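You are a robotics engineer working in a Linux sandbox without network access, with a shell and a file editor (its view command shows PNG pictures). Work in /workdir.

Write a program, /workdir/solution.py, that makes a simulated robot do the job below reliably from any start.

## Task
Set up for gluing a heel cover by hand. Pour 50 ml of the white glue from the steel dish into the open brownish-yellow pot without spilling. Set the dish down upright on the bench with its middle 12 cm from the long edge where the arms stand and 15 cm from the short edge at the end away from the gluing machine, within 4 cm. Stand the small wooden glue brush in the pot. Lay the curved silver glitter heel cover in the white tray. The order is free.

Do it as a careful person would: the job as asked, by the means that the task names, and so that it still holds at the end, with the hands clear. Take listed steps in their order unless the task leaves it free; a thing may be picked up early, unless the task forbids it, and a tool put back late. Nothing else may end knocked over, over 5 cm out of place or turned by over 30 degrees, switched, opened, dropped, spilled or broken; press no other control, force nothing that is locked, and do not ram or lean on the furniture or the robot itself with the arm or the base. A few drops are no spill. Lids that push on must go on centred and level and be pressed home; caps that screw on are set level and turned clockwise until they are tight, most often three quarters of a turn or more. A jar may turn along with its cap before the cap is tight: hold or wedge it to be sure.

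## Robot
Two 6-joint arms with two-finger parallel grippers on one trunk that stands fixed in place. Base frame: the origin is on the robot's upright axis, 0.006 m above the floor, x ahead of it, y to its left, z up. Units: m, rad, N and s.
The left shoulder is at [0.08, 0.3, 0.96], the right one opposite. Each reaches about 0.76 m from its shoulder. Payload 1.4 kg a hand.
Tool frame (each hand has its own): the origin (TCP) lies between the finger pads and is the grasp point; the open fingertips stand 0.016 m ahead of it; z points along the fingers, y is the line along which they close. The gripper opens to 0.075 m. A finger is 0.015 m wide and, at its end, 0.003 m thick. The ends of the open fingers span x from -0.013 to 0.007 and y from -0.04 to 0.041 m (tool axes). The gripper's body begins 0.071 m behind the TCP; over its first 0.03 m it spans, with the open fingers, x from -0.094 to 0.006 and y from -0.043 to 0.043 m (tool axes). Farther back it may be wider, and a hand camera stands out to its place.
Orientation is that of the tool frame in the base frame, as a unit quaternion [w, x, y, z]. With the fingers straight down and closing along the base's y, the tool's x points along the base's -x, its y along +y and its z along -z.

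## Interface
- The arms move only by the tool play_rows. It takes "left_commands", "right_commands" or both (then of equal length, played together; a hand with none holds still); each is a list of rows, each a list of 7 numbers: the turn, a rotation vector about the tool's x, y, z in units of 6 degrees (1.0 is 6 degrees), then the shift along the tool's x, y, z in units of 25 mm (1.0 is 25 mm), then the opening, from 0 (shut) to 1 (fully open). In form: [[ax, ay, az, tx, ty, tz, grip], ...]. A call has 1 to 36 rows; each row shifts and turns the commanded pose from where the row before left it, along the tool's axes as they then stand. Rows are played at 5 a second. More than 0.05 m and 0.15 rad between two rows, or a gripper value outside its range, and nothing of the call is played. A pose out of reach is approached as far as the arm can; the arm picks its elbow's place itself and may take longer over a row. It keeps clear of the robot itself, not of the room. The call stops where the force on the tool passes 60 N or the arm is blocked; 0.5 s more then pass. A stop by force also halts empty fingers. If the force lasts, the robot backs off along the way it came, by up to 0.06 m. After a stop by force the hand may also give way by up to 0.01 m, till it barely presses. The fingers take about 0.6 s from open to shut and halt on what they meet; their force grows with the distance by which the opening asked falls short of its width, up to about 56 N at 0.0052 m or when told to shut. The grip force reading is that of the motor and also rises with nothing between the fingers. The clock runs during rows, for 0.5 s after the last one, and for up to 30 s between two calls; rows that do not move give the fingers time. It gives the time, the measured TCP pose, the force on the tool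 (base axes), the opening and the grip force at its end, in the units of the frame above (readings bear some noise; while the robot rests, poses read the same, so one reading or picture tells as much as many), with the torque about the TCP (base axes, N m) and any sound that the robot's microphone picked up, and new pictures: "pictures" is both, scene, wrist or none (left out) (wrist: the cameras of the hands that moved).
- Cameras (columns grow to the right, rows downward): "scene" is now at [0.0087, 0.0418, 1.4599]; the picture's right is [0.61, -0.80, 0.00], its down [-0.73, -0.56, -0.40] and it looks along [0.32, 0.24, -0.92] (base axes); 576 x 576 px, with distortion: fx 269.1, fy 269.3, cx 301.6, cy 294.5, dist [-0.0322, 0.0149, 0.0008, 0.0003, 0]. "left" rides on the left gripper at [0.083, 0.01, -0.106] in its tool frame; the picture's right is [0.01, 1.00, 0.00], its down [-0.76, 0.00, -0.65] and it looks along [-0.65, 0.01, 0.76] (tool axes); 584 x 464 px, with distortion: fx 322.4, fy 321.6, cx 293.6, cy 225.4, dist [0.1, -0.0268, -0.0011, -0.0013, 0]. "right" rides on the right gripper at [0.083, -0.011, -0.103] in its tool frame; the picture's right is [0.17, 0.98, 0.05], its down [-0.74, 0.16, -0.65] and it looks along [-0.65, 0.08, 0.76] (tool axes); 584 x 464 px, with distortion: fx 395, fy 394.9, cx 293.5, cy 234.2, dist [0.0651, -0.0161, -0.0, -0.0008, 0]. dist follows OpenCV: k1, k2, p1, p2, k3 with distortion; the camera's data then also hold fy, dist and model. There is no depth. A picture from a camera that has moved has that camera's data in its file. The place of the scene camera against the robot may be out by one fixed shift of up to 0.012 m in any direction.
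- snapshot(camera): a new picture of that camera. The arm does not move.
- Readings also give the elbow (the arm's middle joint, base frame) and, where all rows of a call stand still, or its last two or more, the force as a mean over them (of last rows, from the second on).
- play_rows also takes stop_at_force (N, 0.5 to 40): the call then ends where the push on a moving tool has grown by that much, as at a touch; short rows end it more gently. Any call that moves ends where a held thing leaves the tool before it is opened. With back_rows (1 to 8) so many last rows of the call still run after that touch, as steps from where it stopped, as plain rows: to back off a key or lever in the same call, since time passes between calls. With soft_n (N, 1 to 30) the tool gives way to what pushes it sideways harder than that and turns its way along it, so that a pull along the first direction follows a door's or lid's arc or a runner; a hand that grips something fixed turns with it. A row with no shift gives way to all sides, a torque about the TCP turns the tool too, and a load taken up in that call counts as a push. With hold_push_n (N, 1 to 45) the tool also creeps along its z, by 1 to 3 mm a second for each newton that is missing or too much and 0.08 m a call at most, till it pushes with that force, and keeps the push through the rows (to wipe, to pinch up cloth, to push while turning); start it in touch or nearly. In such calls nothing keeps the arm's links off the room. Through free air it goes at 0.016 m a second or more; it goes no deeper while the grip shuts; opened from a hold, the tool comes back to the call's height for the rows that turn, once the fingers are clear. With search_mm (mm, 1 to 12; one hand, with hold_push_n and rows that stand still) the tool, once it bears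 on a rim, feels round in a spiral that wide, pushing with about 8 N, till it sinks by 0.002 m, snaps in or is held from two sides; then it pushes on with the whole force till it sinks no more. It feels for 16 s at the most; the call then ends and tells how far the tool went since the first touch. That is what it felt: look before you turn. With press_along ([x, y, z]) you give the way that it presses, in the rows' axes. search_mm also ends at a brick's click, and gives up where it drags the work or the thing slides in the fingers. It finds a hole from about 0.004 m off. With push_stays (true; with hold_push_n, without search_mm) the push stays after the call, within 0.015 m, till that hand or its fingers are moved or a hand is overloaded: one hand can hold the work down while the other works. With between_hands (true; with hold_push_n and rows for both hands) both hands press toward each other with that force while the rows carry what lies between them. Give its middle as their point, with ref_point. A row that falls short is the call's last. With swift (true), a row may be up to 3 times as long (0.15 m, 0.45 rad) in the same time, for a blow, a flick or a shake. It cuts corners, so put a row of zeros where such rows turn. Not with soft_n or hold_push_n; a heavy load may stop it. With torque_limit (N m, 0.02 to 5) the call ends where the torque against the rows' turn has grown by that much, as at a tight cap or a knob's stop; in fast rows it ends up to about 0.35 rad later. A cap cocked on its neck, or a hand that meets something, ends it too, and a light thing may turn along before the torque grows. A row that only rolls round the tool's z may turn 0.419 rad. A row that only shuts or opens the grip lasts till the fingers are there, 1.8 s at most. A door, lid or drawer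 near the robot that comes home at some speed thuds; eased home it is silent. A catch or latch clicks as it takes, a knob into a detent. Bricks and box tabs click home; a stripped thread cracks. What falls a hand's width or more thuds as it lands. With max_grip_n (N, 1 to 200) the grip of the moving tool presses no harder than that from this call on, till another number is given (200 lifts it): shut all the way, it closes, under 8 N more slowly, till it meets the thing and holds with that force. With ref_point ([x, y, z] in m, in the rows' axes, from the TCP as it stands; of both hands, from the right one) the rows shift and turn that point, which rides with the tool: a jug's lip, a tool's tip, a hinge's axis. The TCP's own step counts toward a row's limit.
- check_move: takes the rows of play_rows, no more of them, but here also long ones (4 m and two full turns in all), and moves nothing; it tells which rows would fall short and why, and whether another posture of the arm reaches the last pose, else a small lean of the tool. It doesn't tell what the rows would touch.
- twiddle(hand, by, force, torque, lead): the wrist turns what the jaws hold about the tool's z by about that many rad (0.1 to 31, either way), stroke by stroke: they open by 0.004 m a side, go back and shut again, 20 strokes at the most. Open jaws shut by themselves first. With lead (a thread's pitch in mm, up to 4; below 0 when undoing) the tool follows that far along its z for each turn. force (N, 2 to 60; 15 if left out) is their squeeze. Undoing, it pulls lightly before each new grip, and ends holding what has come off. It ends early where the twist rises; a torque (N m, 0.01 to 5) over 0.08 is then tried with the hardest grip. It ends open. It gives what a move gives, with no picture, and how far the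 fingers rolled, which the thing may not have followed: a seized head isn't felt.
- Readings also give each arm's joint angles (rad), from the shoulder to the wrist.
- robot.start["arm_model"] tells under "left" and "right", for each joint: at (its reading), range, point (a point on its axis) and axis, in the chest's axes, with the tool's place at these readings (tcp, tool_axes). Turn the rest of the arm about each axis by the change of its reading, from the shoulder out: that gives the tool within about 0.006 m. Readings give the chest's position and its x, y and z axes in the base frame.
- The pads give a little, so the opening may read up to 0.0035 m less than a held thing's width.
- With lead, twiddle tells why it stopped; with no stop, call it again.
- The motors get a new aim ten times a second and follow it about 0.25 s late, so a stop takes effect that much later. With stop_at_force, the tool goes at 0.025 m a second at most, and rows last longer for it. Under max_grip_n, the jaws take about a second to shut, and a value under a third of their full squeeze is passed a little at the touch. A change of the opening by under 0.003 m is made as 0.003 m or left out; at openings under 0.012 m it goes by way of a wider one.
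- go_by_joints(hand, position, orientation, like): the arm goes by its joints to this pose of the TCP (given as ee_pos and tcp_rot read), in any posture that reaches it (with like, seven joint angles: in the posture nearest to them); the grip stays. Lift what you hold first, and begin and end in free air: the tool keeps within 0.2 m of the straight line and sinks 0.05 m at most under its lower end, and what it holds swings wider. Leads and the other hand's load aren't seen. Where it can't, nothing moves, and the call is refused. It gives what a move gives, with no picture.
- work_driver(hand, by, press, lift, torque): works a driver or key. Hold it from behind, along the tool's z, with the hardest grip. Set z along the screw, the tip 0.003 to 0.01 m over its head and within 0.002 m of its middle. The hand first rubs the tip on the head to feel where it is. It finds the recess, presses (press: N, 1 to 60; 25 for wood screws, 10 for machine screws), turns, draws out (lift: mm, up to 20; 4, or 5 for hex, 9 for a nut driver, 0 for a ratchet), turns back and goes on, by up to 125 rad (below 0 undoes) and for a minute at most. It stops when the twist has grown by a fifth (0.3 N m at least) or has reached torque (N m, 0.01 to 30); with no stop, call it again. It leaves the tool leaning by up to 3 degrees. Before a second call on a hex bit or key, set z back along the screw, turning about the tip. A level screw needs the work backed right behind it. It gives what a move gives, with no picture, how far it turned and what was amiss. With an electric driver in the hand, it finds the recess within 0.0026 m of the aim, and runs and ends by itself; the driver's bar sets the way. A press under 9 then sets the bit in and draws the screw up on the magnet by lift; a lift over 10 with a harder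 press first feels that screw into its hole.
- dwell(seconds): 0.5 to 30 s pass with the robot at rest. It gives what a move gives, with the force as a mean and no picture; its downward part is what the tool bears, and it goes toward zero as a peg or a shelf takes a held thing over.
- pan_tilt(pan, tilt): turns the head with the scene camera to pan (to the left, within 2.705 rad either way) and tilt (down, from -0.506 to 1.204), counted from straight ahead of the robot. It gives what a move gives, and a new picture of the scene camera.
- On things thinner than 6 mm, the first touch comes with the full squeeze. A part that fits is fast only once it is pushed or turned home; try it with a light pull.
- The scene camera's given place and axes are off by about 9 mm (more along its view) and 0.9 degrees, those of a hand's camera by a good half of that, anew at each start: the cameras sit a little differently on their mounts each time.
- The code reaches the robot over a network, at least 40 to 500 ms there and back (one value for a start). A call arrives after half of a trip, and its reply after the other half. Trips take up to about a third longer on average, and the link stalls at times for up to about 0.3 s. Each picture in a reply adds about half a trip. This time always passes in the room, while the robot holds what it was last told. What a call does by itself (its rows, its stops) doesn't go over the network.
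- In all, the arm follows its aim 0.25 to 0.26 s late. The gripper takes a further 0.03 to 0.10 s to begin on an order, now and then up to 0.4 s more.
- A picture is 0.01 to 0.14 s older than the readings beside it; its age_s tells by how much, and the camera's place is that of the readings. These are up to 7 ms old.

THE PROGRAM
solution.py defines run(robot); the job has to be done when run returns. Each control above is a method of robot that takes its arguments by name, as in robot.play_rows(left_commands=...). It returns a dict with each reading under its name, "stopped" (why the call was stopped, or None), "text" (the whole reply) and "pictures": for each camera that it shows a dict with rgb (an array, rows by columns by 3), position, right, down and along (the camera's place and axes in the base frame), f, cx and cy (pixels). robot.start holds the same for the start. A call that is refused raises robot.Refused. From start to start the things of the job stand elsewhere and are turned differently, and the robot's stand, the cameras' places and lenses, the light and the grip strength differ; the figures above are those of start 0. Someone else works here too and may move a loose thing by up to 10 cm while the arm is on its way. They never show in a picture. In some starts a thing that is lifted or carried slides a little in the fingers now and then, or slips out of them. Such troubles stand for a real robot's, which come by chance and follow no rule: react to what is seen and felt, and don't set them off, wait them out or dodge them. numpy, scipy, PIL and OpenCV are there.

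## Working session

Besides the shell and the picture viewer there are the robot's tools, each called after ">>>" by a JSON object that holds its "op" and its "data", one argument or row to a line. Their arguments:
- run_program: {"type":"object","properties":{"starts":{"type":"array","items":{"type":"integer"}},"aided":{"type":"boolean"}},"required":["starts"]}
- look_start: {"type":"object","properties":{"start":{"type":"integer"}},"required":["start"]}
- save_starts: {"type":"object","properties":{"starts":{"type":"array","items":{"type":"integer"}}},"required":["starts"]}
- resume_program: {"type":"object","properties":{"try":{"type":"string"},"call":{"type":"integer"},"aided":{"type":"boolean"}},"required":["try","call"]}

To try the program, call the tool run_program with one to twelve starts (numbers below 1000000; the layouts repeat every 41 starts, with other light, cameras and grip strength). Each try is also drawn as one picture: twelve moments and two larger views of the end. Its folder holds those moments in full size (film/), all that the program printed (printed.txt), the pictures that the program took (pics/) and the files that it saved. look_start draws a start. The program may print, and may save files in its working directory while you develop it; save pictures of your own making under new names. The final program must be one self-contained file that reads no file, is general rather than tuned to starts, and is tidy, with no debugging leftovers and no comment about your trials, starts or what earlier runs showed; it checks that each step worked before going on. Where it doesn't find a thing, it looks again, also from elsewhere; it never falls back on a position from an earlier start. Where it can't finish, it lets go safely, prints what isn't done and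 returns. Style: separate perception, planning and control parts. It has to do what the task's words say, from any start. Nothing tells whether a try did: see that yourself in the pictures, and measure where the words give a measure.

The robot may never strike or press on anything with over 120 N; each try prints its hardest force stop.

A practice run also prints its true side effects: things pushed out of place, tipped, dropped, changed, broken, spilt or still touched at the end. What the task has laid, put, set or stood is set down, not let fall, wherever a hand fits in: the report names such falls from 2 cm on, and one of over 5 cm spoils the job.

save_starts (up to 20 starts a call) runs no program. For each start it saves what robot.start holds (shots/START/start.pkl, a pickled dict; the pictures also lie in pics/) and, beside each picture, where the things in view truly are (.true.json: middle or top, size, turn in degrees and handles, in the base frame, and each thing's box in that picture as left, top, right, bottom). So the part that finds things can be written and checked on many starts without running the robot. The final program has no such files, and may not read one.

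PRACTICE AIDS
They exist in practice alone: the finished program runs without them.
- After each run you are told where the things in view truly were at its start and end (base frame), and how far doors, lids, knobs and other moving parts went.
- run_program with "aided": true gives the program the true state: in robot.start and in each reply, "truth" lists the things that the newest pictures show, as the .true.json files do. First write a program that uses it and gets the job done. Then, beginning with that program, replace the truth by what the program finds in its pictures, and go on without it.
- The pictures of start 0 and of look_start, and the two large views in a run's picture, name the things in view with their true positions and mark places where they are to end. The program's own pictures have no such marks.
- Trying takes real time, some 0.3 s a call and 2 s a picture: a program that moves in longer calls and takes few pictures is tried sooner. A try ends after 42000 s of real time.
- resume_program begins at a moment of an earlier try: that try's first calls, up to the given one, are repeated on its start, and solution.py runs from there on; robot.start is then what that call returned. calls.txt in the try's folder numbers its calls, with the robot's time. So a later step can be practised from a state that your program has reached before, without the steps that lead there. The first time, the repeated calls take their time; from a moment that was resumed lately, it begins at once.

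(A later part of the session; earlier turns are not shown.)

View /workdir/tmp/a.png

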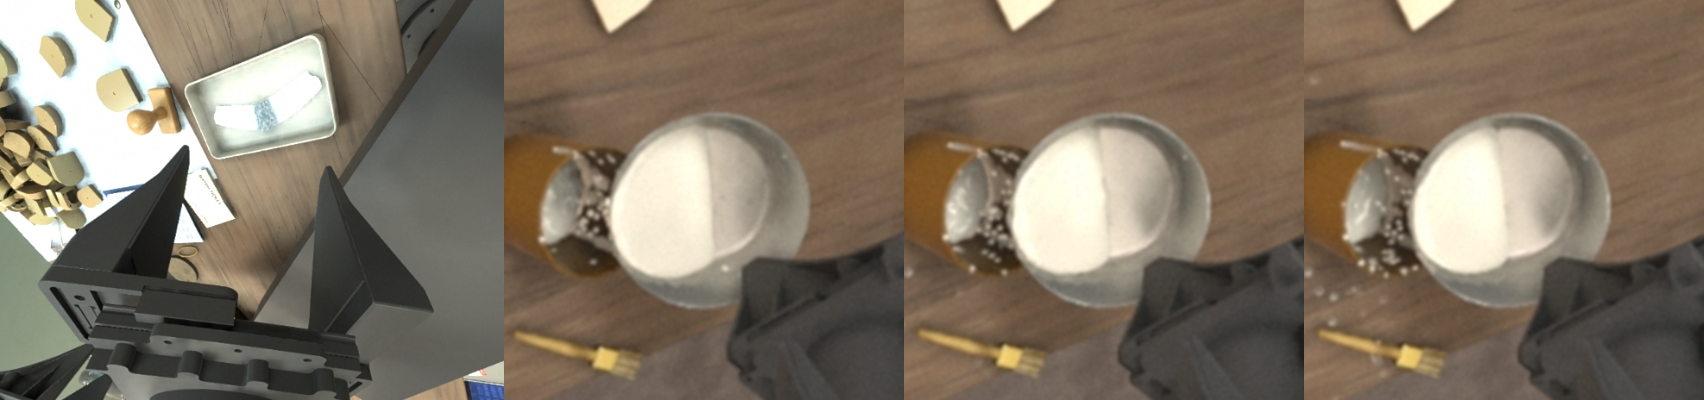

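```bash
cd /workdir && wc -l src/*.py && cat src/00_head.py src/10_view.py src/20_vessel.py
```

```text
   149 src/00_head.py
   141 src/10_view.py
   304 src/20_vessel.py
   257 src/30_flat.py
   143 src/40_kin.py
   146 src/50_room.py
   340 src/60_plans.py
   188 src/70_arm.py
   217 src/80_scene.py
   437 src/90_job.py
  2322 total
"""Sets up a bench for gluing a heel cover.

The nearer hand lays the cover in the tray.  The right hand pours 50 ml of glue
from the dish into the pot, with the left hand's camera watching, sets the dish
down by the bench's corner and stands the brush in the pot.  The head camera
finds things roughly, the hand cameras measure them.

Parts: geometry, perception, planning, control, and the job that joins them.
"""
import copy
import itertools
import math
from collections import namedtuple
from contextlib import suppress
from math import radians

import cv2
import numpy as np
from scipy.optimize import brentq, least_squares, minimize
from scipy.spatial.transform import Rotation

# What the task asks for (ml, m).
POUR_ML = 50.0
POUR_SHORT = 4.0        # more is poured if it falls shorter
GOAL_FROM_FRONT = 0.12
GOAL_FROM_END = 0.15

# Nominal shapes (m); their common scale is measured.
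Shape = namedtuple("Shape", "name top foot height wall depth")
DISH = Shape("dish", top=0.0512, foot=0.0385, height=0.0415, wall=0.001, depth=0.039)
POT = Shape("pot", top=0.0365, foot=0.0335, height=0.0860, wall=0.002, depth=0.082)
GLUE_HEAD = 0.0028      # how high glue stands over a lip without running
TRAY_SIZE = np.array([0.170, 0.100, 0.030])
BRUSH_LENGTH = 0.115
BRUSH_RADIUS = 0.005
BENCH_HEIGHT = 0.75     # a first guess only
STRIP_WIDTH = 0.267     # bare wood between the bench's front edge and the mat

FULL_OPENING = 0.075
TRUNK = np.array([(-0.1, -0.415, 0.795), (0.16, 0.415, 0.858)])      # the plate that bears the arms


class Trouble(Exception):
    """A step could not be done as planned."""


class PastMending(Trouble):
    """Another try wouldn't help."""


class Moved(Trouble):
    """A thing is no longer where the plan has it."""


# =============================================================================
# Geometry
# =============================================================================
UP = np.array([0.0, 0.0, 1.0])
FLAT = np.array([1.0, 1.0, 0.0])
FINGERS_DOWN = np.diag([-1.0, 1.0, -1.0])


def unit(v):
    return np.asarray(v, float) / np.linalg.norm(v, axis=-1, keepdims=True)


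def turn(vector):
    """Rotation matrix of a rotation vector."""
    return cv2.Rodrigues(np.asarray(vector, float))[0]


def turn_vector(matrix):
    return Rotation.from_matrix(matrix).as_rotvec()


def turn_x(angle):
    return turn([angle, 0, 0])


def turn_y(angle):
    return turn([0, angle, 0])


def turn_z(angle):
    return turn([0, 0, angle])


def angle_between(a, b):
    return math.atan2(np.linalg.norm(np.cross(a, b)), np.dot(a, b))


def turn_onto(a, b):
    """The least rotation that takes direction a to direction b."""
    axis = np.cross(a, b)
    return turn(axis / max(np.linalg.norm(axis), 1e-12) * angle_between(a, b))


def heading(angle):
    return np.array([math.cos(angle), math.sin(angle), 0.0])


def bearing(v):
    return math.atan2(v[1], v[0])


def apart(a, b):
    """Horizontal distance."""
    return math.hypot(a[0] - b[0], a[1] - b[1])


def box_distance(points, box):
    beyond = np.maximum(box[0] - points, points - box[1])
    return np.linalg.norm(np.maximum(beyond, 0), axis=-1) + np.minimum(beyond.max(-1), 0)


class Pose(namedtuple("Pose", "p R")):
    """A place and a set of axes."""

    def __matmul__(self, other):
        return Pose(self.p + self.R @ other.p, self.R @ other.R)

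    def inverse(self):
        return Pose(-self.R.T @ self.p, self.R.T)

    def to_world(self, points):
        return np.asarray(points, float) @ self.R.T + self.p

    def to_local(self, points):
        return (np.asarray(points, float) - self.p) @ self.R

    def shifted(self, by):
        return Pose(self.p + by, self.R)

    def raised(self, by):
        return Pose(self.p + UP * by, self.R)

    def turned(self, rotation, about):
        return Pose(about + rotation @ (self.p - about), rotation @ self.R)

    def toward(self, other, share):
        return Pose(self.p + (other.p - self.p) * share,
                    self.R @ turn(turn_vector(self.R.T @ other.R) * share))

    def gap(self, other):
        """Distance and angle to another pose."""
        cosine = (np.trace(self.R.T @ other.R) - 1) / 2
        return np.linalg.norm(other.p - self.p), math.acos(min(1.0, max(-1.0, cosine)))


# =============================================================================
# Perception
# =============================================================================
def sample(image, pixels):
    pixels = np.asarray(pixels, np.float32)
    flat = pixels.reshape(-1, pixels.shape[-2], 2)
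    values = cv2.remap(image, flat[..., 0], flat[..., 1], cv2.INTER_LINEAR,
                       borderMode=cv2.BORDER_REPLICATE)
    return values.reshape(pixels.shape[:-1] + image.shape[2:])


def blur(image, sigma):
    return cv2.GaussianBlur(np.asarray(image, np.float32), (0, 0), sigma)


def disc(radius):
    size = 2 * int(round(radius)) + 1
    return cv2.getStructuringElement(cv2.MORPH_ELLIPSE, (size, size))


def morph(mask, operation, radius):
    return cv2.morphologyEx(mask.astype(np.uint8), operation, disc(radius)) > 0


def blobs(mask, least):
    """The connected parts of a mask with at least so many cells, largest first."""
    count, labels, stats, _ = cv2.connectedComponentsWithStats(mask.astype(np.uint8))
    order = sorted(range(1, count), key=lambda i: -stats[i, cv2.CC_STAT_AREA])
    return [labels == i for i in order if stats[i, cv2.CC_STAT_AREA] >= least]


def tones(rgb):
    """Lightness, redness and blueness as logarithms, so a colour cast is an offset."""
    log = np.log(np.asarray(rgb, np.float32) + 6)
    return np.stack([log[..., 1], log[..., 0] - log[..., 1], log[..., 2] - log[..., 1]], -1)


class View:
    """A picture with its camera's pose and lens."""

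    def __init__(self, picture):
        self.rgb = np.ascontiguousarray(picture["rgb"], np.uint8)
        left, _, right = np.linalg.svd(np.array([picture[k] for k in ("right", "down", "along")]).T)
        self.pose = Pose(np.array(picture["position"], float), left @ right)
        self.lens = np.array([[picture["f"], 0, picture["cx"]],
                              [0, picture.get("fy", picture["f"]), picture["cy"]], [0, 0, 1.0]])
        self.dist = np.array(picture.get("dist", np.zeros(5)), float)
        self.hidden = np.zeros(self.rgb.shape[:2], np.uint8)    # where the robot is in the way

    def project(self, points):
        local = self.pose.to_local(points)
        depth = np.maximum(local[..., 2], 1e-3)
        x, y = local[..., 0] / depth, local[..., 1] / depth
        k1, k2, p1, p2, k3 = self.dist
        square = x * x + y * y
        r2 = np.minimum(square, 3.5)
        gain = 1 + r2 * (k1 + r2 * (k2 + r2 * k3))
        near = square < 3.5
        u = x * gain + near * (2 * p1 * x * y + p2 * (r2 + 2 * x * x))
        v = y * gain + near * (p1 * (r2 + 2 * y * y) + 2 * p2 * x * y)
        pixels = np.stack([u, v], -1) * np.diag(self.lens)[:2] + self.lens[:2, 2]
        return np.clip(pixels, -5000, 5000)

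    def rays(self, pixels):
        flat = cv2.undistortPoints(np.asarray(pixels, float).reshape(-1, 1, 2), self.lens, self.dist)
        return unit(np.c_[flat[:, 0], np.ones(len(flat))] @ self.pose.R.T)

    def shows(self, pixels):
        """Whether pixels lie in the picture and not behind the robot."""
        size = np.array(self.rgb.shape[1::-1])
        inside = ((pixels > 2) & (pixels < size - 3)).all(-1)
        return inside & (sample(self.hidden, pixels) == 0)

    def hide(self, points):
        """Mark the outline of a convex body as being in the way."""
        hull = cv2.convexHull(self.project(points).astype(np.int32))
        cv2.fillConvexPoly(self.hidden, hull, 255)

    def hide_balls(self, balls):
        corners = unit(np.array([c for c in itertools.product((-1, 0, 1), repeat=3) if any(c)]))
        for ball in balls:
            if self.pose.to_local(ball[:3])[2] > ball[3]:
                self.hide(ball[:3] + corners * ball[3])

    def at_height(self, point, z):
        """Where the line of sight through a point meets the height z."""
        ray = point - self.pose.p
        return self.pose.p + ray * (z - self.pose.p[2]) / ray[2]


# ---- the fingertips ---------------------------------------------------------
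TIP_AHEAD = 0.016
TIP_CORNER = np.array([0.004, 0.0018, TIP_AHEAD])   # in tool axes, beyond half the opening
FINGER_EDGE = np.array([(-2.4, 16), (-2.6, 6), (-1.2, 0), (1.2, 0), (4.4, 6), (7.6, 12),
                        (10.2, 16), (16, 24), (-2.4, 24)]) * 1e-3


def find_fingertip(view, tool, opening, side):
    """The pixel at which one finger ends, or None."""
    cell = 0.00025
    corner = TIP_CORNER * [1, side, 1] + [0, side * opening / 2, 0]
    across, back = np.meshgrid(np.arange(-120, 120) * cell, np.arange(-90, 150) * cell)
    grid = corner + across[..., None] * [0, side, 0] + back[..., None] * unit([-0.82, 0, -0.57])
    pixels = view.project(tool.to_world(grid))
    light = np.log(blur(sample(view.rgb, pixels).max(2), 1.2) + 8)
    slope = [cv2.Sobel(light, -1, 1, 0), cv2.Sobel(light, -1, 0, 1)]
    slope = [s / (np.hypot(*slope) + 0.25) for s in slope]
    finger = np.ones((70, 100), np.float32)
    cv2.fillPoly(finger, [np.round(FINGER_EDGE / cell + [50, 10]).astype(np.int32)], 0.0)
    edge = [cv2.Sobel(blur(finger, 1.2), -1, 1, 0), cv2.Sobel(blur(finger, 1.2), -1, 0, 1)]
    match = sum(cv2.matchTemplate(s, e, cv2.TM_CCORR) for s, e in zip(slope, edge))
    row, column = np.add(np.unravel_index(match.argmax(), match.shape), (10, 50))
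    # From inside the finger, follow the dark run outward until it ends.
    row, column = row + 40, column + 5
    dark = np.median(light[row - 4:row + 12, column - 4:column + 4])
    bright = np.percentile(light[max(row - 65, 0):row - 42, column - 20:column + 10], 30)
    if bright - dark < 0.25:
        return None
    body = morph(light < math.log((math.exp(dark) + math.exp(bright)) / 2), cv2.MORPH_OPEN, 3)
    body[row + 12:], body[:, :column - 30], body[:, column + 35:] = False, False, False
    part = next((b for b in blobs(body, 200) if b[row:row + 12, column].any()), None)
    if part is None:
        return None
    rows, columns = np.nonzero(part)
    end = rows < rows.min() + 4
    if np.ptp(columns[rows < rows.min() + 12]) > 30 or abs(rows.min() + 40 - row) > 28:
        return None
    return pixels[rows.min(), int(round(columns[end].mean()))]


def camera_offset(view, tool, opening):
    """How far a hand camera sits from its given place (tool axes), or None."""
    tips = [find_fingertip(view, tool, opening, side) for side in (-1, 1)]
    if any(tip is None for tip in tips):
        return None
    corners = np.array([TIP_CORNER * [1, s, 1] + [0, s * opening / 2, 0] for s in (-1, 1)])
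    fit = least_squares(lambda d: (view.project(tool.to_world(corners - d)) - tips).ravel(),
                        np.zeros(3), x_scale=0.001)
    return fit.x if abs(fit.fun).max() < 2.5 and np.linalg.norm(fit.x) < 0.018 else None


# ---- the dish and the pot ---------------------------------------------------
RIM, MOUTH, SIDE, GLUE = range(4)      # kinds of edge; the mouth is the rim's inner one


class Vessel:
    """An open, tapered, round vessel: the middle of its rim, its axis and its glue level."""

    def __init__(self, shape, scale, centre, axis=UP, level=None):
        self.shape, self.scale = shape, scale
        self.centre, self.axis = np.array(centre, float), unit(axis)
        self.level = level          # the glue's depth under the rim, at scale 1

    @property
    def p(self):
        return self.centre

    @property
    def foot(self):
        return self.centre - self.axis * self.height

    @property
    def radius(self):
        return self.shape.top * self.scale

    @property
    def height(self):
        return self.shape.height * self.scale

    @property
    def flare(self):
        return (self.shape.top - self.shape.foot) / self.shape.height

    @property
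    def frame(self):
        return Pose(self.centre, turn_onto(UP, self.axis))

    def but(self, **changes):
        other = copy.copy(self)
        other.__dict__.update(changes)
        return other

    def shifted(self, by):
        return self.but(centre=self.centre + by)

    def carried(self, pose):
        return self.but(centre=pose.to_world(self.centre), axis=pose.R @ self.axis)

    def rescaled(self, scale, eye):
        """The vessel of another size that looks the same from the eye."""
        return self.but(scale=scale, centre=eye + (self.centre - eye) * scale / self.scale)

    def wall(self, angle, depth, inset=0.0):
        """Points on the wall, by their angle round the axis and depth under the rim."""
        angle, depth = np.broadcast_arrays(angle, depth)
        radius = self.shape.top - inset - self.flare * depth
        local = np.stack([radius * np.cos(angle), radius * np.sin(angle), -depth], -1)
        return self.frame.to_world(local * self.scale)

    def hull(self, margin=0.0, count=16):
        angle = np.linspace(0, 2 * np.pi, count, endpoint=False)
        depth = np.array([-margin, self.shape.height / 2, self.shape.height + margin])
        return self.wall(angle[:, None], depth, -margin).reshape(-1, 3)

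    def _under(self, surface):
        """ml under a surface, given as its height over the rim along one diameter."""
        inner = self.shape.top - self.shape.wall
        x, y = np.meshgrid(*[np.linspace(-inner, inner, 121)] * 2)
        floor = np.maximum(-self.shape.depth, (np.hypot(x, y) - inner) / self.flare)
        return np.maximum(surface(x / inner) - floor, 0).mean() * (2 * inner * 121 / 120) ** 2 \
            * self.scale ** 3 * 1e6

    def content(self):
        """ml of glue in it."""
        return self._under(lambda x: -self.level)

    def capacity(self, tilt, head=0.0):
        """ml that stay in it at a tilt, if the glue stands `head` over the lip."""
        inner = self.shape.top - self.shape.wall
        return self._under(lambda x: (x - 1) * inner * math.tan(tilt) + head / math.cos(tilt))

    def edges(self, eye):
        """The edges seen from the eye: rows of kind, angle, depth and the way that the edge runs."""
        eye = self.frame.to_local(eye) / self.scale
        top, height = self.shape.top, self.shape.height
        angle = np.linspace(0, 2 * np.pi, 120, endpoint=False)
        out = np.c_[np.cos(angle), np.sin(angle)]
        facing = out @ eye[:2] - top - self.flare * eye[2]      # > 0 where the outside shows
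        rows = [(RIM, a, 0, 0.01, 0) for a in (angle[facing < 0] if self.shape is POT else angle)]
        if self.shape is POT:
            rows += [(MOUTH, a, 0, 0.01, 0) for a in angle]
        if self.shape is POT and facing.max() > 0:
            rows += [(SIDE, a, height, 0.01, 0) for a in angle[facing > 0]]
            spread = math.acos((top + self.flare * eye[2]) / np.linalg.norm(eye[:2]))
            rows += [(SIDE, bearing(eye) + s * spread, d, 0, -s * 0.0004)
                     for s in (-1, 1) for d in np.linspace(0.05, 0.95, 18) * height]
        if self.level is not None and eye[2] > 0:
            shore = out * (top - self.shape.wall - self.flare * self.level)
            through = shore + (eye[:2] - shore) * self.level / (eye[2] + self.level)
            clear = np.linalg.norm(through, axis=1) < top - 0.004
            rows += [(GLUE, a, 0, 0.01, 0) for a in angle[clear]]
        return np.array(rows)

    def trace(self, view, edges):
        """Pixels and outward normals of edges."""
        kind, angle, depth, by_angle, by_depth = edges.T
        angle, depth = np.r_[angle, angle + by_angle], np.r_[depth, depth + by_depth]
        depth = np.where(np.tile(kind == GLUE, 2), self.level or 0.0, depth)
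        inset = np.tile(np.isin(kind, (MOUTH, GLUE)), 2) * self.shape.wall
        here, ahead = np.split(view.project(self.wall(angle, depth, inset)), 2)
        along = unit(ahead - here)
        return here, np.c_[-along[:, 1], along[:, 0]]


class VesselFinder:
    """Fits a vessel's outline to the edges in a view."""

    def __init__(self, view):
        self.view = view
        self.tone = tones(blur(view.rgb, 0.6))
        self.colour = blur(view.rgb, 0.6) / 255

    def contrast(self, vessel, kind, pixels, normals, step):
        """How much the picture looks like each edge there, from 0 to 1."""
        inner = sample(self.colour, pixels - normals * step)
        outer = sample(self.colour, pixels + normals * step)
        change = inner - outer
        if vessel.shape is POT:
            rim = (change[..., 0] * 0.7 - change[..., 2]) * 2.5
        else:
            rim = np.linalg.norm(change, axis=-1) * 0.5 + abs(change[..., 0] - change[..., 2])
        mouth = np.maximum(-change[..., 0], change[..., 2])       # before shade, or before glue
        value = np.maximum(np.select([kind == GLUE, kind == MOUTH], [change.mean(-1), mouth], rim), 0)
        return value / (value + 0.05) * self.view.shows(pixels)

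    def search(self, guess, reach, sizes=7):
        """Slide and size the outline in the picture to where it fits best."""
        view, eye = self.view, self.view.pose.p
        distance = np.linalg.norm(guess.centre - eye)
        edges = guess.edges(eye)[::3]
        pixels, normals = guess.trace(view, edges)
        middle = view.project(guess.centre)
        span = reach / distance * view.lens[0, 0]
        step = max(1.5, span / 22)
        shifts = np.array(list(itertools.product(np.arange(-span, span + step, step), repeat=2)))
        best = (-1, None, None)
        for size in (np.arange(sizes) - sizes // 2) / 3 * min(0.09, reach / distance) + 1:
            moved = middle + (pixels - middle) * size + shifts[:, None]
            score = self.contrast(guess, edges[:, 0], moved, normals, step + 0.5).mean(1)
            score *= 0.5 + self.filled(guess, middle, size, shifts)
            if score.max() > best[0]:
                best = (score.max(), shifts[score.argmax()], size)
        return guess.but(centre=eye + view.rays(middle + best[1])[0] * distance / best[2])

    def filled(self, guess, middle, size, shifts):
        """The share of the outline's inside that has the vessel's colour."""
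        inside = guess.wall(np.linspace(0, 2 * np.pi, 12, endpoint=False), 0.0, guess.shape.top * 0.45)
        pixels = middle + (self.view.project(inside) - middle) * size + shifts[:, None]
        tone = sample(self.tone, pixels) - np.median(self.tone[self.view.hidden == 0], axis=0)
        if guess.shape is POT:
            return (tone[..., 2] < -0.4).mean(1)
        return ((tone[..., 0] > -0.1) & (tone[..., 2] > -0.15)).mean(1)

    def support(self, vessel):
        """The share of a vessel's unhidden edges that show about where they should."""
        vessel = self.search(vessel, 0.005, sizes=1)
        edges = vessel.edges(self.view.pose.p)
        pixels, normals = vessel.trace(self.view, edges)
        clear = self.contrast(vessel, edges[:, 0], pixels, normals, 2.0) > 0.5
        return (clear.sum() + 5) / (self.view.shows(pixels).sum() + 5)

    def find(self, guess, reach=0.03):
        """The vessel near a guess, or None."""
        if not self.view.shows(self.view.project(guess.hull())).any():
            return None
        vessel = self.search(guess, reach)
        if reach > 0.012:
            vessel = self.search(vessel, 0.008)
        size = vessel.radius / np.linalg.norm(vessel.centre - self.view.pose.p) * self.view.lens[0, 0]
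        for width in np.minimum((6, 5, 4, 3, 2, 2), max(size * 0.1, 2)):
            edges = vessel.edges(self.view.pose.p)
            pixels, normals = vessel.trace(self.view, edges)
            shown = self.view.shows(pixels)
            offsets = np.arange(-width, width + 0.01, 0.125)
            strength = self.contrast(vessel, edges[:, 0], pixels + offsets[:, None, None] * normals,
                                     normals, 1.2)
            peak = (strength * (1 - 0.15 * (offsets[:, None] / 6) ** 2)).argmax(0)
            good = shown & (strength.max(0) > 0.2) & (abs(offsets[peak]) < width - 0.2)
            if good.sum() < 30:
                return None
            seen = pixels + offsets[peak, None] * normals
            vessel, miss = self.settle(vessel, guess, edges[good], seen[good], normals[good])
        vessel.support = (miss < 1.0).sum() / max(shown.sum(), 0.6 * len(edges))
        vessel.shore = (miss < 1.0)[edges[good, 0] == GLUE].sum() / 120
        return vessel if vessel.support > 0.5 else None

    def settle(self, vessel, guess, edges, seen, normals):
        """The least-squares fit of a vessel to edge pixels, and how far it misses each."""
        axes = vessel.frame.R[:, :2]

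        def changed(x):
            level = None if vessel.level is None else vessel.level + x[5] * 1e-3
            return vessel.but(centre=vessel.centre + x[:3] * 1e-3,
                              axis=unit(vessel.axis + axes @ x[3:5] * 0.01), level=level)

        def misses(x):
            return ((changed(x).trace(self.view, edges)[0] - seen) * normals).sum(1)

        def residuals(x):
            miss = misses(x)
            return np.r_[miss / (1 + (miss / 0.7) ** 2) ** 0.375,
                         (changed(x).axis - guess.axis) / radians(6), x[5] * 0.02]

        x = least_squares(residuals, np.zeros(6), method="lm", max_nfev=100, xtol=1e-3).x
        return changed(x), abs(misses(x))

    def opening(self, vessel):
        """The tones seen through a vessel's opening, on a grid over its rim."""
        x, y = np.meshgrid(*[np.linspace(-1, 1, 48)] * 2)
        points = vessel.frame.to_world(np.stack([x, y, 0 * x], -1) * vessel.radius)
        return blur(sample(self.tone, self.view.project(points)), 1.0), np.hypot(x, y) < 0.88

    def find_level(self, vessel):
        """The depth at which the glue's edge shows best on the wall."""
        levels = np.arange(0.3, 1.0, 0.01) * vessel.shape.depth
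        scores = []
        for level in levels:
            trial = vessel.but(level=level)
            edges = trial.edges(self.view.pose.p)
            edges = edges[edges[:, 0] == GLUE]
            if len(edges) < 8:
                scores.append(0)
                continue
            pixels, normals = trial.trace(self.view, edges)
            scores.append(self.contrast(trial, edges[:, 0], pixels, normals, 1.5).sum() / (len(edges) + 20))
        return levels[np.argmax(scores)]

    def find_filled(self, guess, reach=0.03):
        """As `find`, for a vessel whose glue level is not known."""
        found = []
        for level in {guess.level, None}:
            vessel = self.find(guess.but(level=level), reach)
            if vessel is not None:
                found.append(self.find(vessel.but(level=self.find_level(vessel)), 0.003))
        found = [v for v in found if v is not None and v.shore > 0.12]
        return max(found, key=lambda v: v.support, default=None)

    def find_again(self, known):
        """An upright vessel near its known place; its level is read anew if the view is steep enough."""
        sight = unit(self.view.pose.p - known.p)
        if sight[2] > 0.6:
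            return self.find(known) if known.level is None else self.find_filled(known)
        # In a flat view the outline depends much on the camera's height and roll.
        found = self.find_best(known.shifted(UP * rise).but(axis=turn(sight * FLAT * roll) @ UP)
                               for rise in (0, -0.014, 0.014) for roll in (0, -0.07, 0.07))
        return found and found.but(level=known.level)

    def find_best(self, guesses, reach=0.03):
        """As `find`, from several guesses."""
        found = []
        for guess in guesses:
            vessel = self.find(guess, reach)
            if vessel and np.linalg.norm(vessel.p - guess.p) < 1.5 * reach:
                found.append(vessel)
                if vessel.support > 0.85:
                    break
        return max(found, key=lambda v: v.support, default=None)

    def find_afar(self, guess, reach):
        """As `find`, if the vessel's distance is in doubt too."""
        sight = unit(guess.p - self.view.pose.p)
        return self.find_best((guess.shifted(sight * reach * share) for share in (0, -0.4, 0.4)), reach)

    def find_held(self, dish, pinch, across):
        """A dish whose wall is pinched at a point, as it has slid and turned about it."""
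        sight = self.view.pose.p - dish.p
        along = unit(np.cross(dish.axis, across))
        axes = np.c_[np.cross(along, across), along, across]
        edges = np.array([(MOUTH, angle, 0, 0.01, 0) for angle in np.arange(60) * math.pi / 30])
        # Seen edge on, the far side of the rim would only count the near side again.
        near = (dish.wall(edges[:, 1], 0.0) - dish.p) @ sight > dish.radius ** 2
        weight = np.where(near, 1.0, np.clip(unit(sight) @ dish.axis * 5 - 0.4, 0, 1))

        def moved(x):
            spin = turn(axes[:, 1:] @ x[3:] * 0.02)
            return dish.but(centre=pinch + spin @ (dish.p - pinch) + axes @ x[:3] * 1e-3, axis=spin @ dish.axis)

        def misfit(x, step):
            contrast = self.contrast(dish, np.full(60, RIM), *moved(x).trace(self.view, edges), step)
            return np.square(x) @ [5e-5, 2e-4, 8e-4, 1e-3, 5e-4] - (weight * contrast).mean()

        def refined(x):
            for step in (5, 2):
                x = minimize(misfit, x, (step,), method="Nelder-Mead",
                             options=dict(initial_simplex=x + np.eye(6, 5) * step / 2, xatol=0.2, fatol=0.003)).x
            return x

        inward = np.sign((pinch - dish.p) @ across)
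        trials = [np.array([slide, -swing, 0.4 * swing * inward, 0, pivot])
                  for slide, swing, pivot in itertools.product(range(-6, 25, 2), (0, 5, 10), range(-8, 9, 2))]
        trials = [np.zeros(5)] + sorted(trials, key=lambda x: misfit(x, 6))[:4]
        best = min(map(refined, trials), key=lambda x: misfit(x, 2))
        return moved(best) if misfit(best, 3) < misfit(np.zeros(5), 3) - 0.05 else dish
```

```bash
cd /workdir && cat src/30_flat.py
```

```text
# ---- things that lie flat ---------------------------------------------------
def mirrored(half, flip):
    """A closed outline from one half of it."""
    half = np.array(half, float) * 1e-3
    return tuple(map(tuple, np.vstack([half, half[::-1] * flip, half[:1]])))


def paleness(tone):
    return np.maximum(tone @ np.float32([0.3, -1.0, 1.0]), -0.05)


def yellowness(tone):
    return np.maximum(tone @ np.float32([0.3, 0.0, -1.0]), -0.05)


# Outlines run anticlockwise (mm).  The brush's head is toward +x, the cover's back toward +y.
Pattern = namedtuple("Pattern", "name outline height feature least")
COVER = Pattern("heel cover", mirrored(
    [(0, -14.5), (20, -16.5), (40, -22), (73, -30), (79, -19), (80, -8), (60, 2), (40, 9), (20, 13),
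     (0, 14.5)], [-1, 1]), 0.001, paleness, 0.55)
BRUSH = Pattern("brush", mirrored(
    [(-57.5, -3), (-30, -4.8), (0, -4.6), (13, -3.8), (14, -7.5), (31, -7.5), (57.5, -9.5)],
    [1, -1]), BRUSH_RADIUS, yellowness, 0.5)
TRAY = Pattern("tray", mirrored(
    [(-85, -38), (-82, -46), (-73, -50), (73, -50), (82, -46), (85, -38)], [1, -1]), TRAY_SIZE[2], paleness, 0.5)

Sighting = namedtuple("Sighting", "pose size score")


def along_outline(outline, spacing):
    """Evenly spaced points of an outline and its inward normals there."""
    run = np.r_[0, np.cumsum(np.linalg.norm(np.diff(outline, axis=0), axis=1))]
    marks = np.linspace(0, run[-1], int(run[-1] / spacing) + 2)
    points = np.c_[np.interp(marks, run, outline[:, 0]), np.interp(marks, run, outline[:, 1])]
    return (points[1:] + points[:-1]) / 2, unit(np.diff(points, axis=0)) @ [[0, 1], [-1, 0]]


class Chart:
    """A view redrawn from above, as if all that it shows lay in one level plane."""

    def __init__(self, view, frame, xs, ys, cell):
        self.frame, self.cell, self.corner = frame, cell, np.array([xs[0], ys[0]])
        self.x, self.y = np.meshgrid(np.arange(*xs, cell), np.arange(*ys, cell))
        self.points = frame.to_world(np.stack([self.x, self.y, 0 * self.x], -1))
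        pixels = view.project(self.points)
        self.shown = view.shows(pixels)
        self.tone = tones(sample(blur(view.rgb, 0.6), pixels))

    def slopes(self, feature, soft=0.15):
        """The feature's gradient, with all clear edges of about unit length."""
        smooth = blur(feature, 1.0)
        slope = np.stack([cv2.Sobel(smooth, -1, 1, 0), cv2.Sobel(smooth, -1, 0, 1)], -1)
        weight = morph(self.shown, cv2.MORPH_ERODE, 1) / (np.linalg.norm(slope, axis=-1) + soft)
        return (slope * weight[..., None]).astype(np.float32)

    def match(self, outline, slopes, angles, allowed, ample=0.7):
        """Where an outline, higher inside than outside, best follows the slopes.

        Its score suffers if less than an ample share of it shows.
        """
        points, normals = along_outline(outline, self.cell)
        half = int(np.linalg.norm(points, axis=1).max() / self.cell) + 1
        best = (-1.0,)
        for angle in angles:
            spin = turn_z(angle)[:2, :2].T
            columns, rows = (np.round(points @ spin / self.cell).astype(int) + half).T
            kernel = np.zeros((2 * half + 1, 2 * half + 1, 2), np.float32)
            np.add.at(kernel, (rows, columns), normals @ spin)
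            score = allowed * sum(cv2.filter2D(slopes[..., i], -1, kernel[..., i],
                                               borderType=cv2.BORDER_CONSTANT) for i in range(2))
            at = score.argmax()
            best = max(best, (score.flat[at], self.x.flat[at], self.y.flat[at], angle))

        def cells(x):
            return (points @ turn_z(x[2])[:2, :2].T * x[3] + x[:2] - self.corner) / self.cell

        def agreement(x):
            return (sample(slopes, cells(x)) * (normals @ turn_z(x[2])[:2, :2].T)).sum(1).mean()

        start = np.r_[best[1:], 1.0]
        steps = np.vstack([np.zeros(4), np.diag([self.cell, self.cell, 0.03, 0.03])])
        x = minimize(lambda x: 4 * (x[3] - 1) ** 2 - agreement(x), start, method="Nelder-Mead",
                     options=dict(initial_simplex=start + steps, xatol=2e-4, fatol=1e-3)).x
        shown = sample(self.shown.astype(np.float32), cells(x)).mean()
        return Sighting(self.frame @ Pose(np.r_[x[:2], 0], turn_z(x[2])), x[3],
                        agreement(x) / max(shown, ample))


class Bench(namedtuple("Bench", "frame scale")):
    """The bench top.  Its frame is at the front corner away from the machine, y to the back."""

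    @property
    def z(self):
        return self.frame.p[2]

    @property
    def strip(self):
        return STRIP_WIDTH * self.scale

    @property
    def goal(self):
        return self.frame.to_world([-GOAL_FROM_END, GOAL_FROM_FRONT, 0])

    def chart(self, view, height, near=None, reach=0.0):
        """A chart of the bare strip, or of a part of it, with tones taken against the wood's."""
        middle = self.frame.to_world([-0.5, 0.15, 0]) if near is None else near
        cell = np.clip(0.7 * np.linalg.norm(middle - view.pose.p) / view.lens[0, 0], 0.0015, 0.0025)
        x, y, _ = self.frame.to_local(middle)
        wide, deep = (0.6, 0.28) if near is None else (reach, reach)
        chart = Chart(view, self.frame.raised(height), (x - wide, x + wide), (y - deep, y + deep), cell)
        bare = chart.tone[chart.shown & (chart.y > 0) & (chart.y < self.strip) & (chart.x < 0)]
        if len(bare) < 500:
            return None
        warmth = bare[:, 1] - bare[:, 2]
        chart.tone -= np.median(bare[warmth >= np.percentile(warmth, 25)], axis=0)
        return chart


def find_flat(view, bench, pattern, known=None):
    """The pose of a flat thing on the bench, anywhere or not far from a known pose, or None."""
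    chart = bench.chart(view, pattern.height * bench.scale, known and known.p, 0.22)
    if chart is None:
        return None
    chart.shown &= (chart.y > -0.06) & (chart.x < -0.005)
    outline, slopes = np.multiply(pattern.outline, bench.scale), chart.slopes(pattern.feature(chart.tone))
    yaw = bearing(bench.frame.R.T @ known.R[:, 0]) if known else 0.0
    half = 90 if pattern is TRAY else 180
    likely = (chart.y > -0.015) * (chart.x < -0.04) * np.where(chart.y < bench.strip - 0.02, 1.0, 0.5)
    found = chart.match(outline, slopes, yaw + np.radians(np.arange(-half, half, 5)), likely,
                        ample=0.45 if pattern is TRAY else 0.7)     # the trunk may hide half of the tray
    least = pattern.least
    if known:
        same = chart.match(outline, slopes, yaw + np.radians([-5, 0, 5]),
                           np.linalg.norm((chart.points - known.p) * FLAT, axis=-1) < 0.02, ample=0.4)
        if same.score >= found.score:
            found, least = same, 0.8 * least
    pose = found.pose if found.score > least else None
    return pattern is COVER and found.score < 0.7 and find_creased(chart, bench, yaw) or pose


def find_creased(chart, bench, yaw):
    """The pose of a cover that doesn't lie flat, from the two ends of its pale patch, or None."""
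    pale = morph(chart.shown & (blur(paleness(chart.tone), 1.0) > 0.3), cv2.MORPH_CLOSE, 2)
    for patch in blobs(pale, 0.0015 / chart.cell ** 2):
        points = np.c_[chart.x[patch], chart.y[patch], np.zeros(patch.sum())]
        middle = points.mean(0)
        _, spread, axes = np.linalg.svd(points - middle, full_matrices=False)
        along = (points - middle) @ axes[0] * np.sign(axes[0] @ heading(yaw))
        ends = [points[abs(along - at) < 0.008] for at in (-0.032, 0.032)]
        if len(points) * chart.cell ** 2 < 0.0065 and 0 < middle[1] < bench.strip and spread[0] > 1.35 * spread[1] \
                and min(map(len, ends)) > 10:
            first, last = (end.mean(0) for end in ends)
            return chart.frame @ Pose((first + last) / 2, turn_z(bearing(last - first)))
    return None


def cover_share(view, tray, scale):
    """The share of the tray's smooth floor that shows the cover's edges and glitter."""
    span = np.outer(TRAY_SIZE[:2] / 2 - 0.018, [-scale, scale])
    chart = Chart(view, tray.raised((0.012 - TRAY_SIZE[2]) * scale), *span, 0.001)
    sight = chart.points[..., None, :] + (view.pose.p - chart.points)[..., None, :] * np.linspace(0.1, 0.7, 13)[:, None]
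    clear = box_distance(sight, TRUNK).min(-1) > 0.012
    detail = np.linalg.norm(blur(chart.tone, 1.0) - blur(chart.tone, 2.5), axis=-1)[chart.shown & clear]
    return (detail > 0.018).mean() if len(detail) else 0.0


def changed_share(before, after):
    """The share of a vessel's opening that looks unlike it did, narrow fringes aside."""
    change, inside = after[0] - before[0], before[1]
    change -= np.median(change[inside], axis=0)
    return morph(inside & (np.linalg.norm(change, axis=-1) > 0.25), cv2.MORPH_OPEN, 1).sum() / inside.sum()


def find_edge(chart, axis, around, span, reach=0.03):
    """How clearly and where, near a guess, the colour changes along a whole straight line of the chart."""
    tone, shown = (a if axis == 0 else a.swapaxes(0, 1) for a in (chart.tone, chart.shown))
    across, along = (chart.x[0], chart.y[:, 0]) if axis == 0 else (chart.y[:, 0], chart.x[0])
    rows = (along > span[0]) & (along < span[1])
    smooth = cv2.blur(tone[rows], (1, 9)) * np.float32([0.5, 2, 2])
    step = np.linalg.norm(smooth[:, 4:] - smooth[:, :-4], axis=-1)
    step *= shown[rows, 4:] & shown[rows, :-4]
    strength = (step / (step + 0.15)).mean(0) * np.exp(-((across[2:-2] - around) / reach) ** 2)
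    peak = slice(max(strength.argmax() - 2, 0), strength.argmax() + 3)
    return strength.max(), np.average(across[2:-2][peak], weights=strength[peak] ** 4 + 1e-12)


def find_shore(view, floor):
    """How clearly and where, along the x axis of a dish's floor, bluish steel gives way to glue."""
    chart = Chart(view, floor, (-0.027, 0.031), (-0.018, 0.018), 0.0005)
    blue = cv2.blur(chart.tone[..., 2], (5, 9))
    step = np.median(blue[:, :-8] - blue[:, 8:], axis=0)
    peak = slice(max(step.argmax() - 4, 0), step.argmax() + 5)
    return step.max(), np.average(chart.x[0, 4:-4][peak], weights=step[peak] ** 4 + 1e-18)


def read_tilt(view, dish):
    """The tilt of a pouring dish, from where the glue's shore crosses its floor, or None."""
    down = unit(np.cross(np.cross(UP, dish.axis), dish.axis))
    floor = Pose(dish.p - dish.axis * DISH.depth * dish.scale, np.c_[down, np.cross(dish.axis, down), dish.axis])
    chart = Chart(view, floor, (-0.055, 0.055), (-0.055, 0.055), 0.0008)
    bare = np.array([heading(a)[:2] for a in np.radians(np.arange(90, 271, 10))]) * DISH.foot * dish.scale
    found = chart.match(bare, chart.slopes(chart.tone[..., 0], 0.5), [0], np.hypot(chart.x, chart.y) < 0.012)
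    clear, at = max(find_shore(view, Pose(found.pose.p, floor.R @ turn_z(skew))) for skew in np.arange(-4, 5) * 0.05)
    if found.score < 0.45 or clear < 0.012:
        return None
    return math.atan2(DISH.depth, DISH.top - DISH.wall - 0.7 * GLUE_HEAD - at / found.size / dish.scale)


def find_bench(view):
    """The bench, from the corner of its white mat and its own edges, or None."""
    chart = Chart(view, Pose(UP * BENCH_HEIGHT, np.eye(3)), (0.1, 1.5), (-0.8, 0.7), 0.005)
    usual, bright = np.percentile(chart.tone[chart.shown, 0], [40, 97])
    white = np.clip(((chart.tone[..., 0] - usual) / (bright - usual) - 0.3) * 2, 0, 1) * chart.shown
    middle = np.array([-0.2, 0.1])
    corner = np.array([(-0.6, 0.0), (0.0, 0.0), (0.0, 0.45)]) - middle
    mat = chart.match(corner, chart.slopes(white, 0.8), np.radians(np.arange(-135, 0, 1.5)),
                      blur(white, 12) > 0.15)
    if mat.score < 0.3:
        return None
    frame = mat.pose @ Pose(np.r_[-middle * mat.size - [0, STRIP_WIDTH], 0], np.eye(3))
    chart = Chart(view, frame, (-0.65, 0.1), (-0.1, 0.36), 0.002)
    front, back = (find_edge(chart, 1, y, (-0.6, -0.02))[1] for y in (0.0, STRIP_WIDTH))
    corner = frame.to_world([find_edge(chart, 0, 0.005, (0.02, 0.24))[1], front, 0])
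    # A larger bench is also higher, so the strip's apparent width gives both.
    eye = view.pose.p[2]
    size = (back - front) / STRIP_WIDTH / (eye - BENCH_HEIGHT)
    scale = size * eye / (1 + size * BENCH_HEIGHT)
    return Bench(Pose(view.at_height(corner, BENCH_HEIGHT * scale), frame.R), scale)


def find_vessel(view, bench, shape, near=None, reach=0.12):
    """A vessel that stands on the bench, found by its colour and then its outline, or None."""
    chart = bench.chart(view, shape.height * bench.scale * 0.6, near, reach + 0.05)
    if chart is None:
        return None
    if shape is POT:
        like = np.clip(-chart.tone[..., 2] / 0.8, 0, 1) * (chart.tone[..., 0] < 0.15) * chart.shown
    else:
        like = np.clip(paleness(chart.tone) / 0.25, 0, 1) * chart.shown
    inner, outer = (cv2.filter2D(like, -1, kernel / kernel.sum())
                    for kernel in (disc(shape.top * 0.95 / chart.cell), disc(shape.top * 1.5 / chart.cell)))
    score = (inner - outer) * ((chart.y > 0) & (chart.y < bench.strip + 0.05) & (chart.x < 0))
    finder, found = VesselFinder(view), []
    while score.max() > 0.1 and len(found) < 5:
        spot = chart.points.reshape(-1, 3)[score.argmax()]
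        score[np.linalg.norm(chart.points - spot, axis=-1) < 0.06] = 0
        guess = Vessel(shape, bench.scale, spot + UP * shape.height * bench.scale * 0.4,
                       level=0.022 if shape is DISH else None)
        vessel = finder.find_filled(guess, 0.025) if shape is DISH else finder.find(guess, 0.025)
        if vessel and abs(vessel.centre[2] - guess.centre[2]) > 0.12 * (view.pose.p[2] - bench.z):
            vessel = None
        if vessel and vessel.support > 0.85:
            return vessel
        found.append(vessel)
    return max((v for v in found if v and v.support > 0.68), key=lambda v: v.support, default=None)
```

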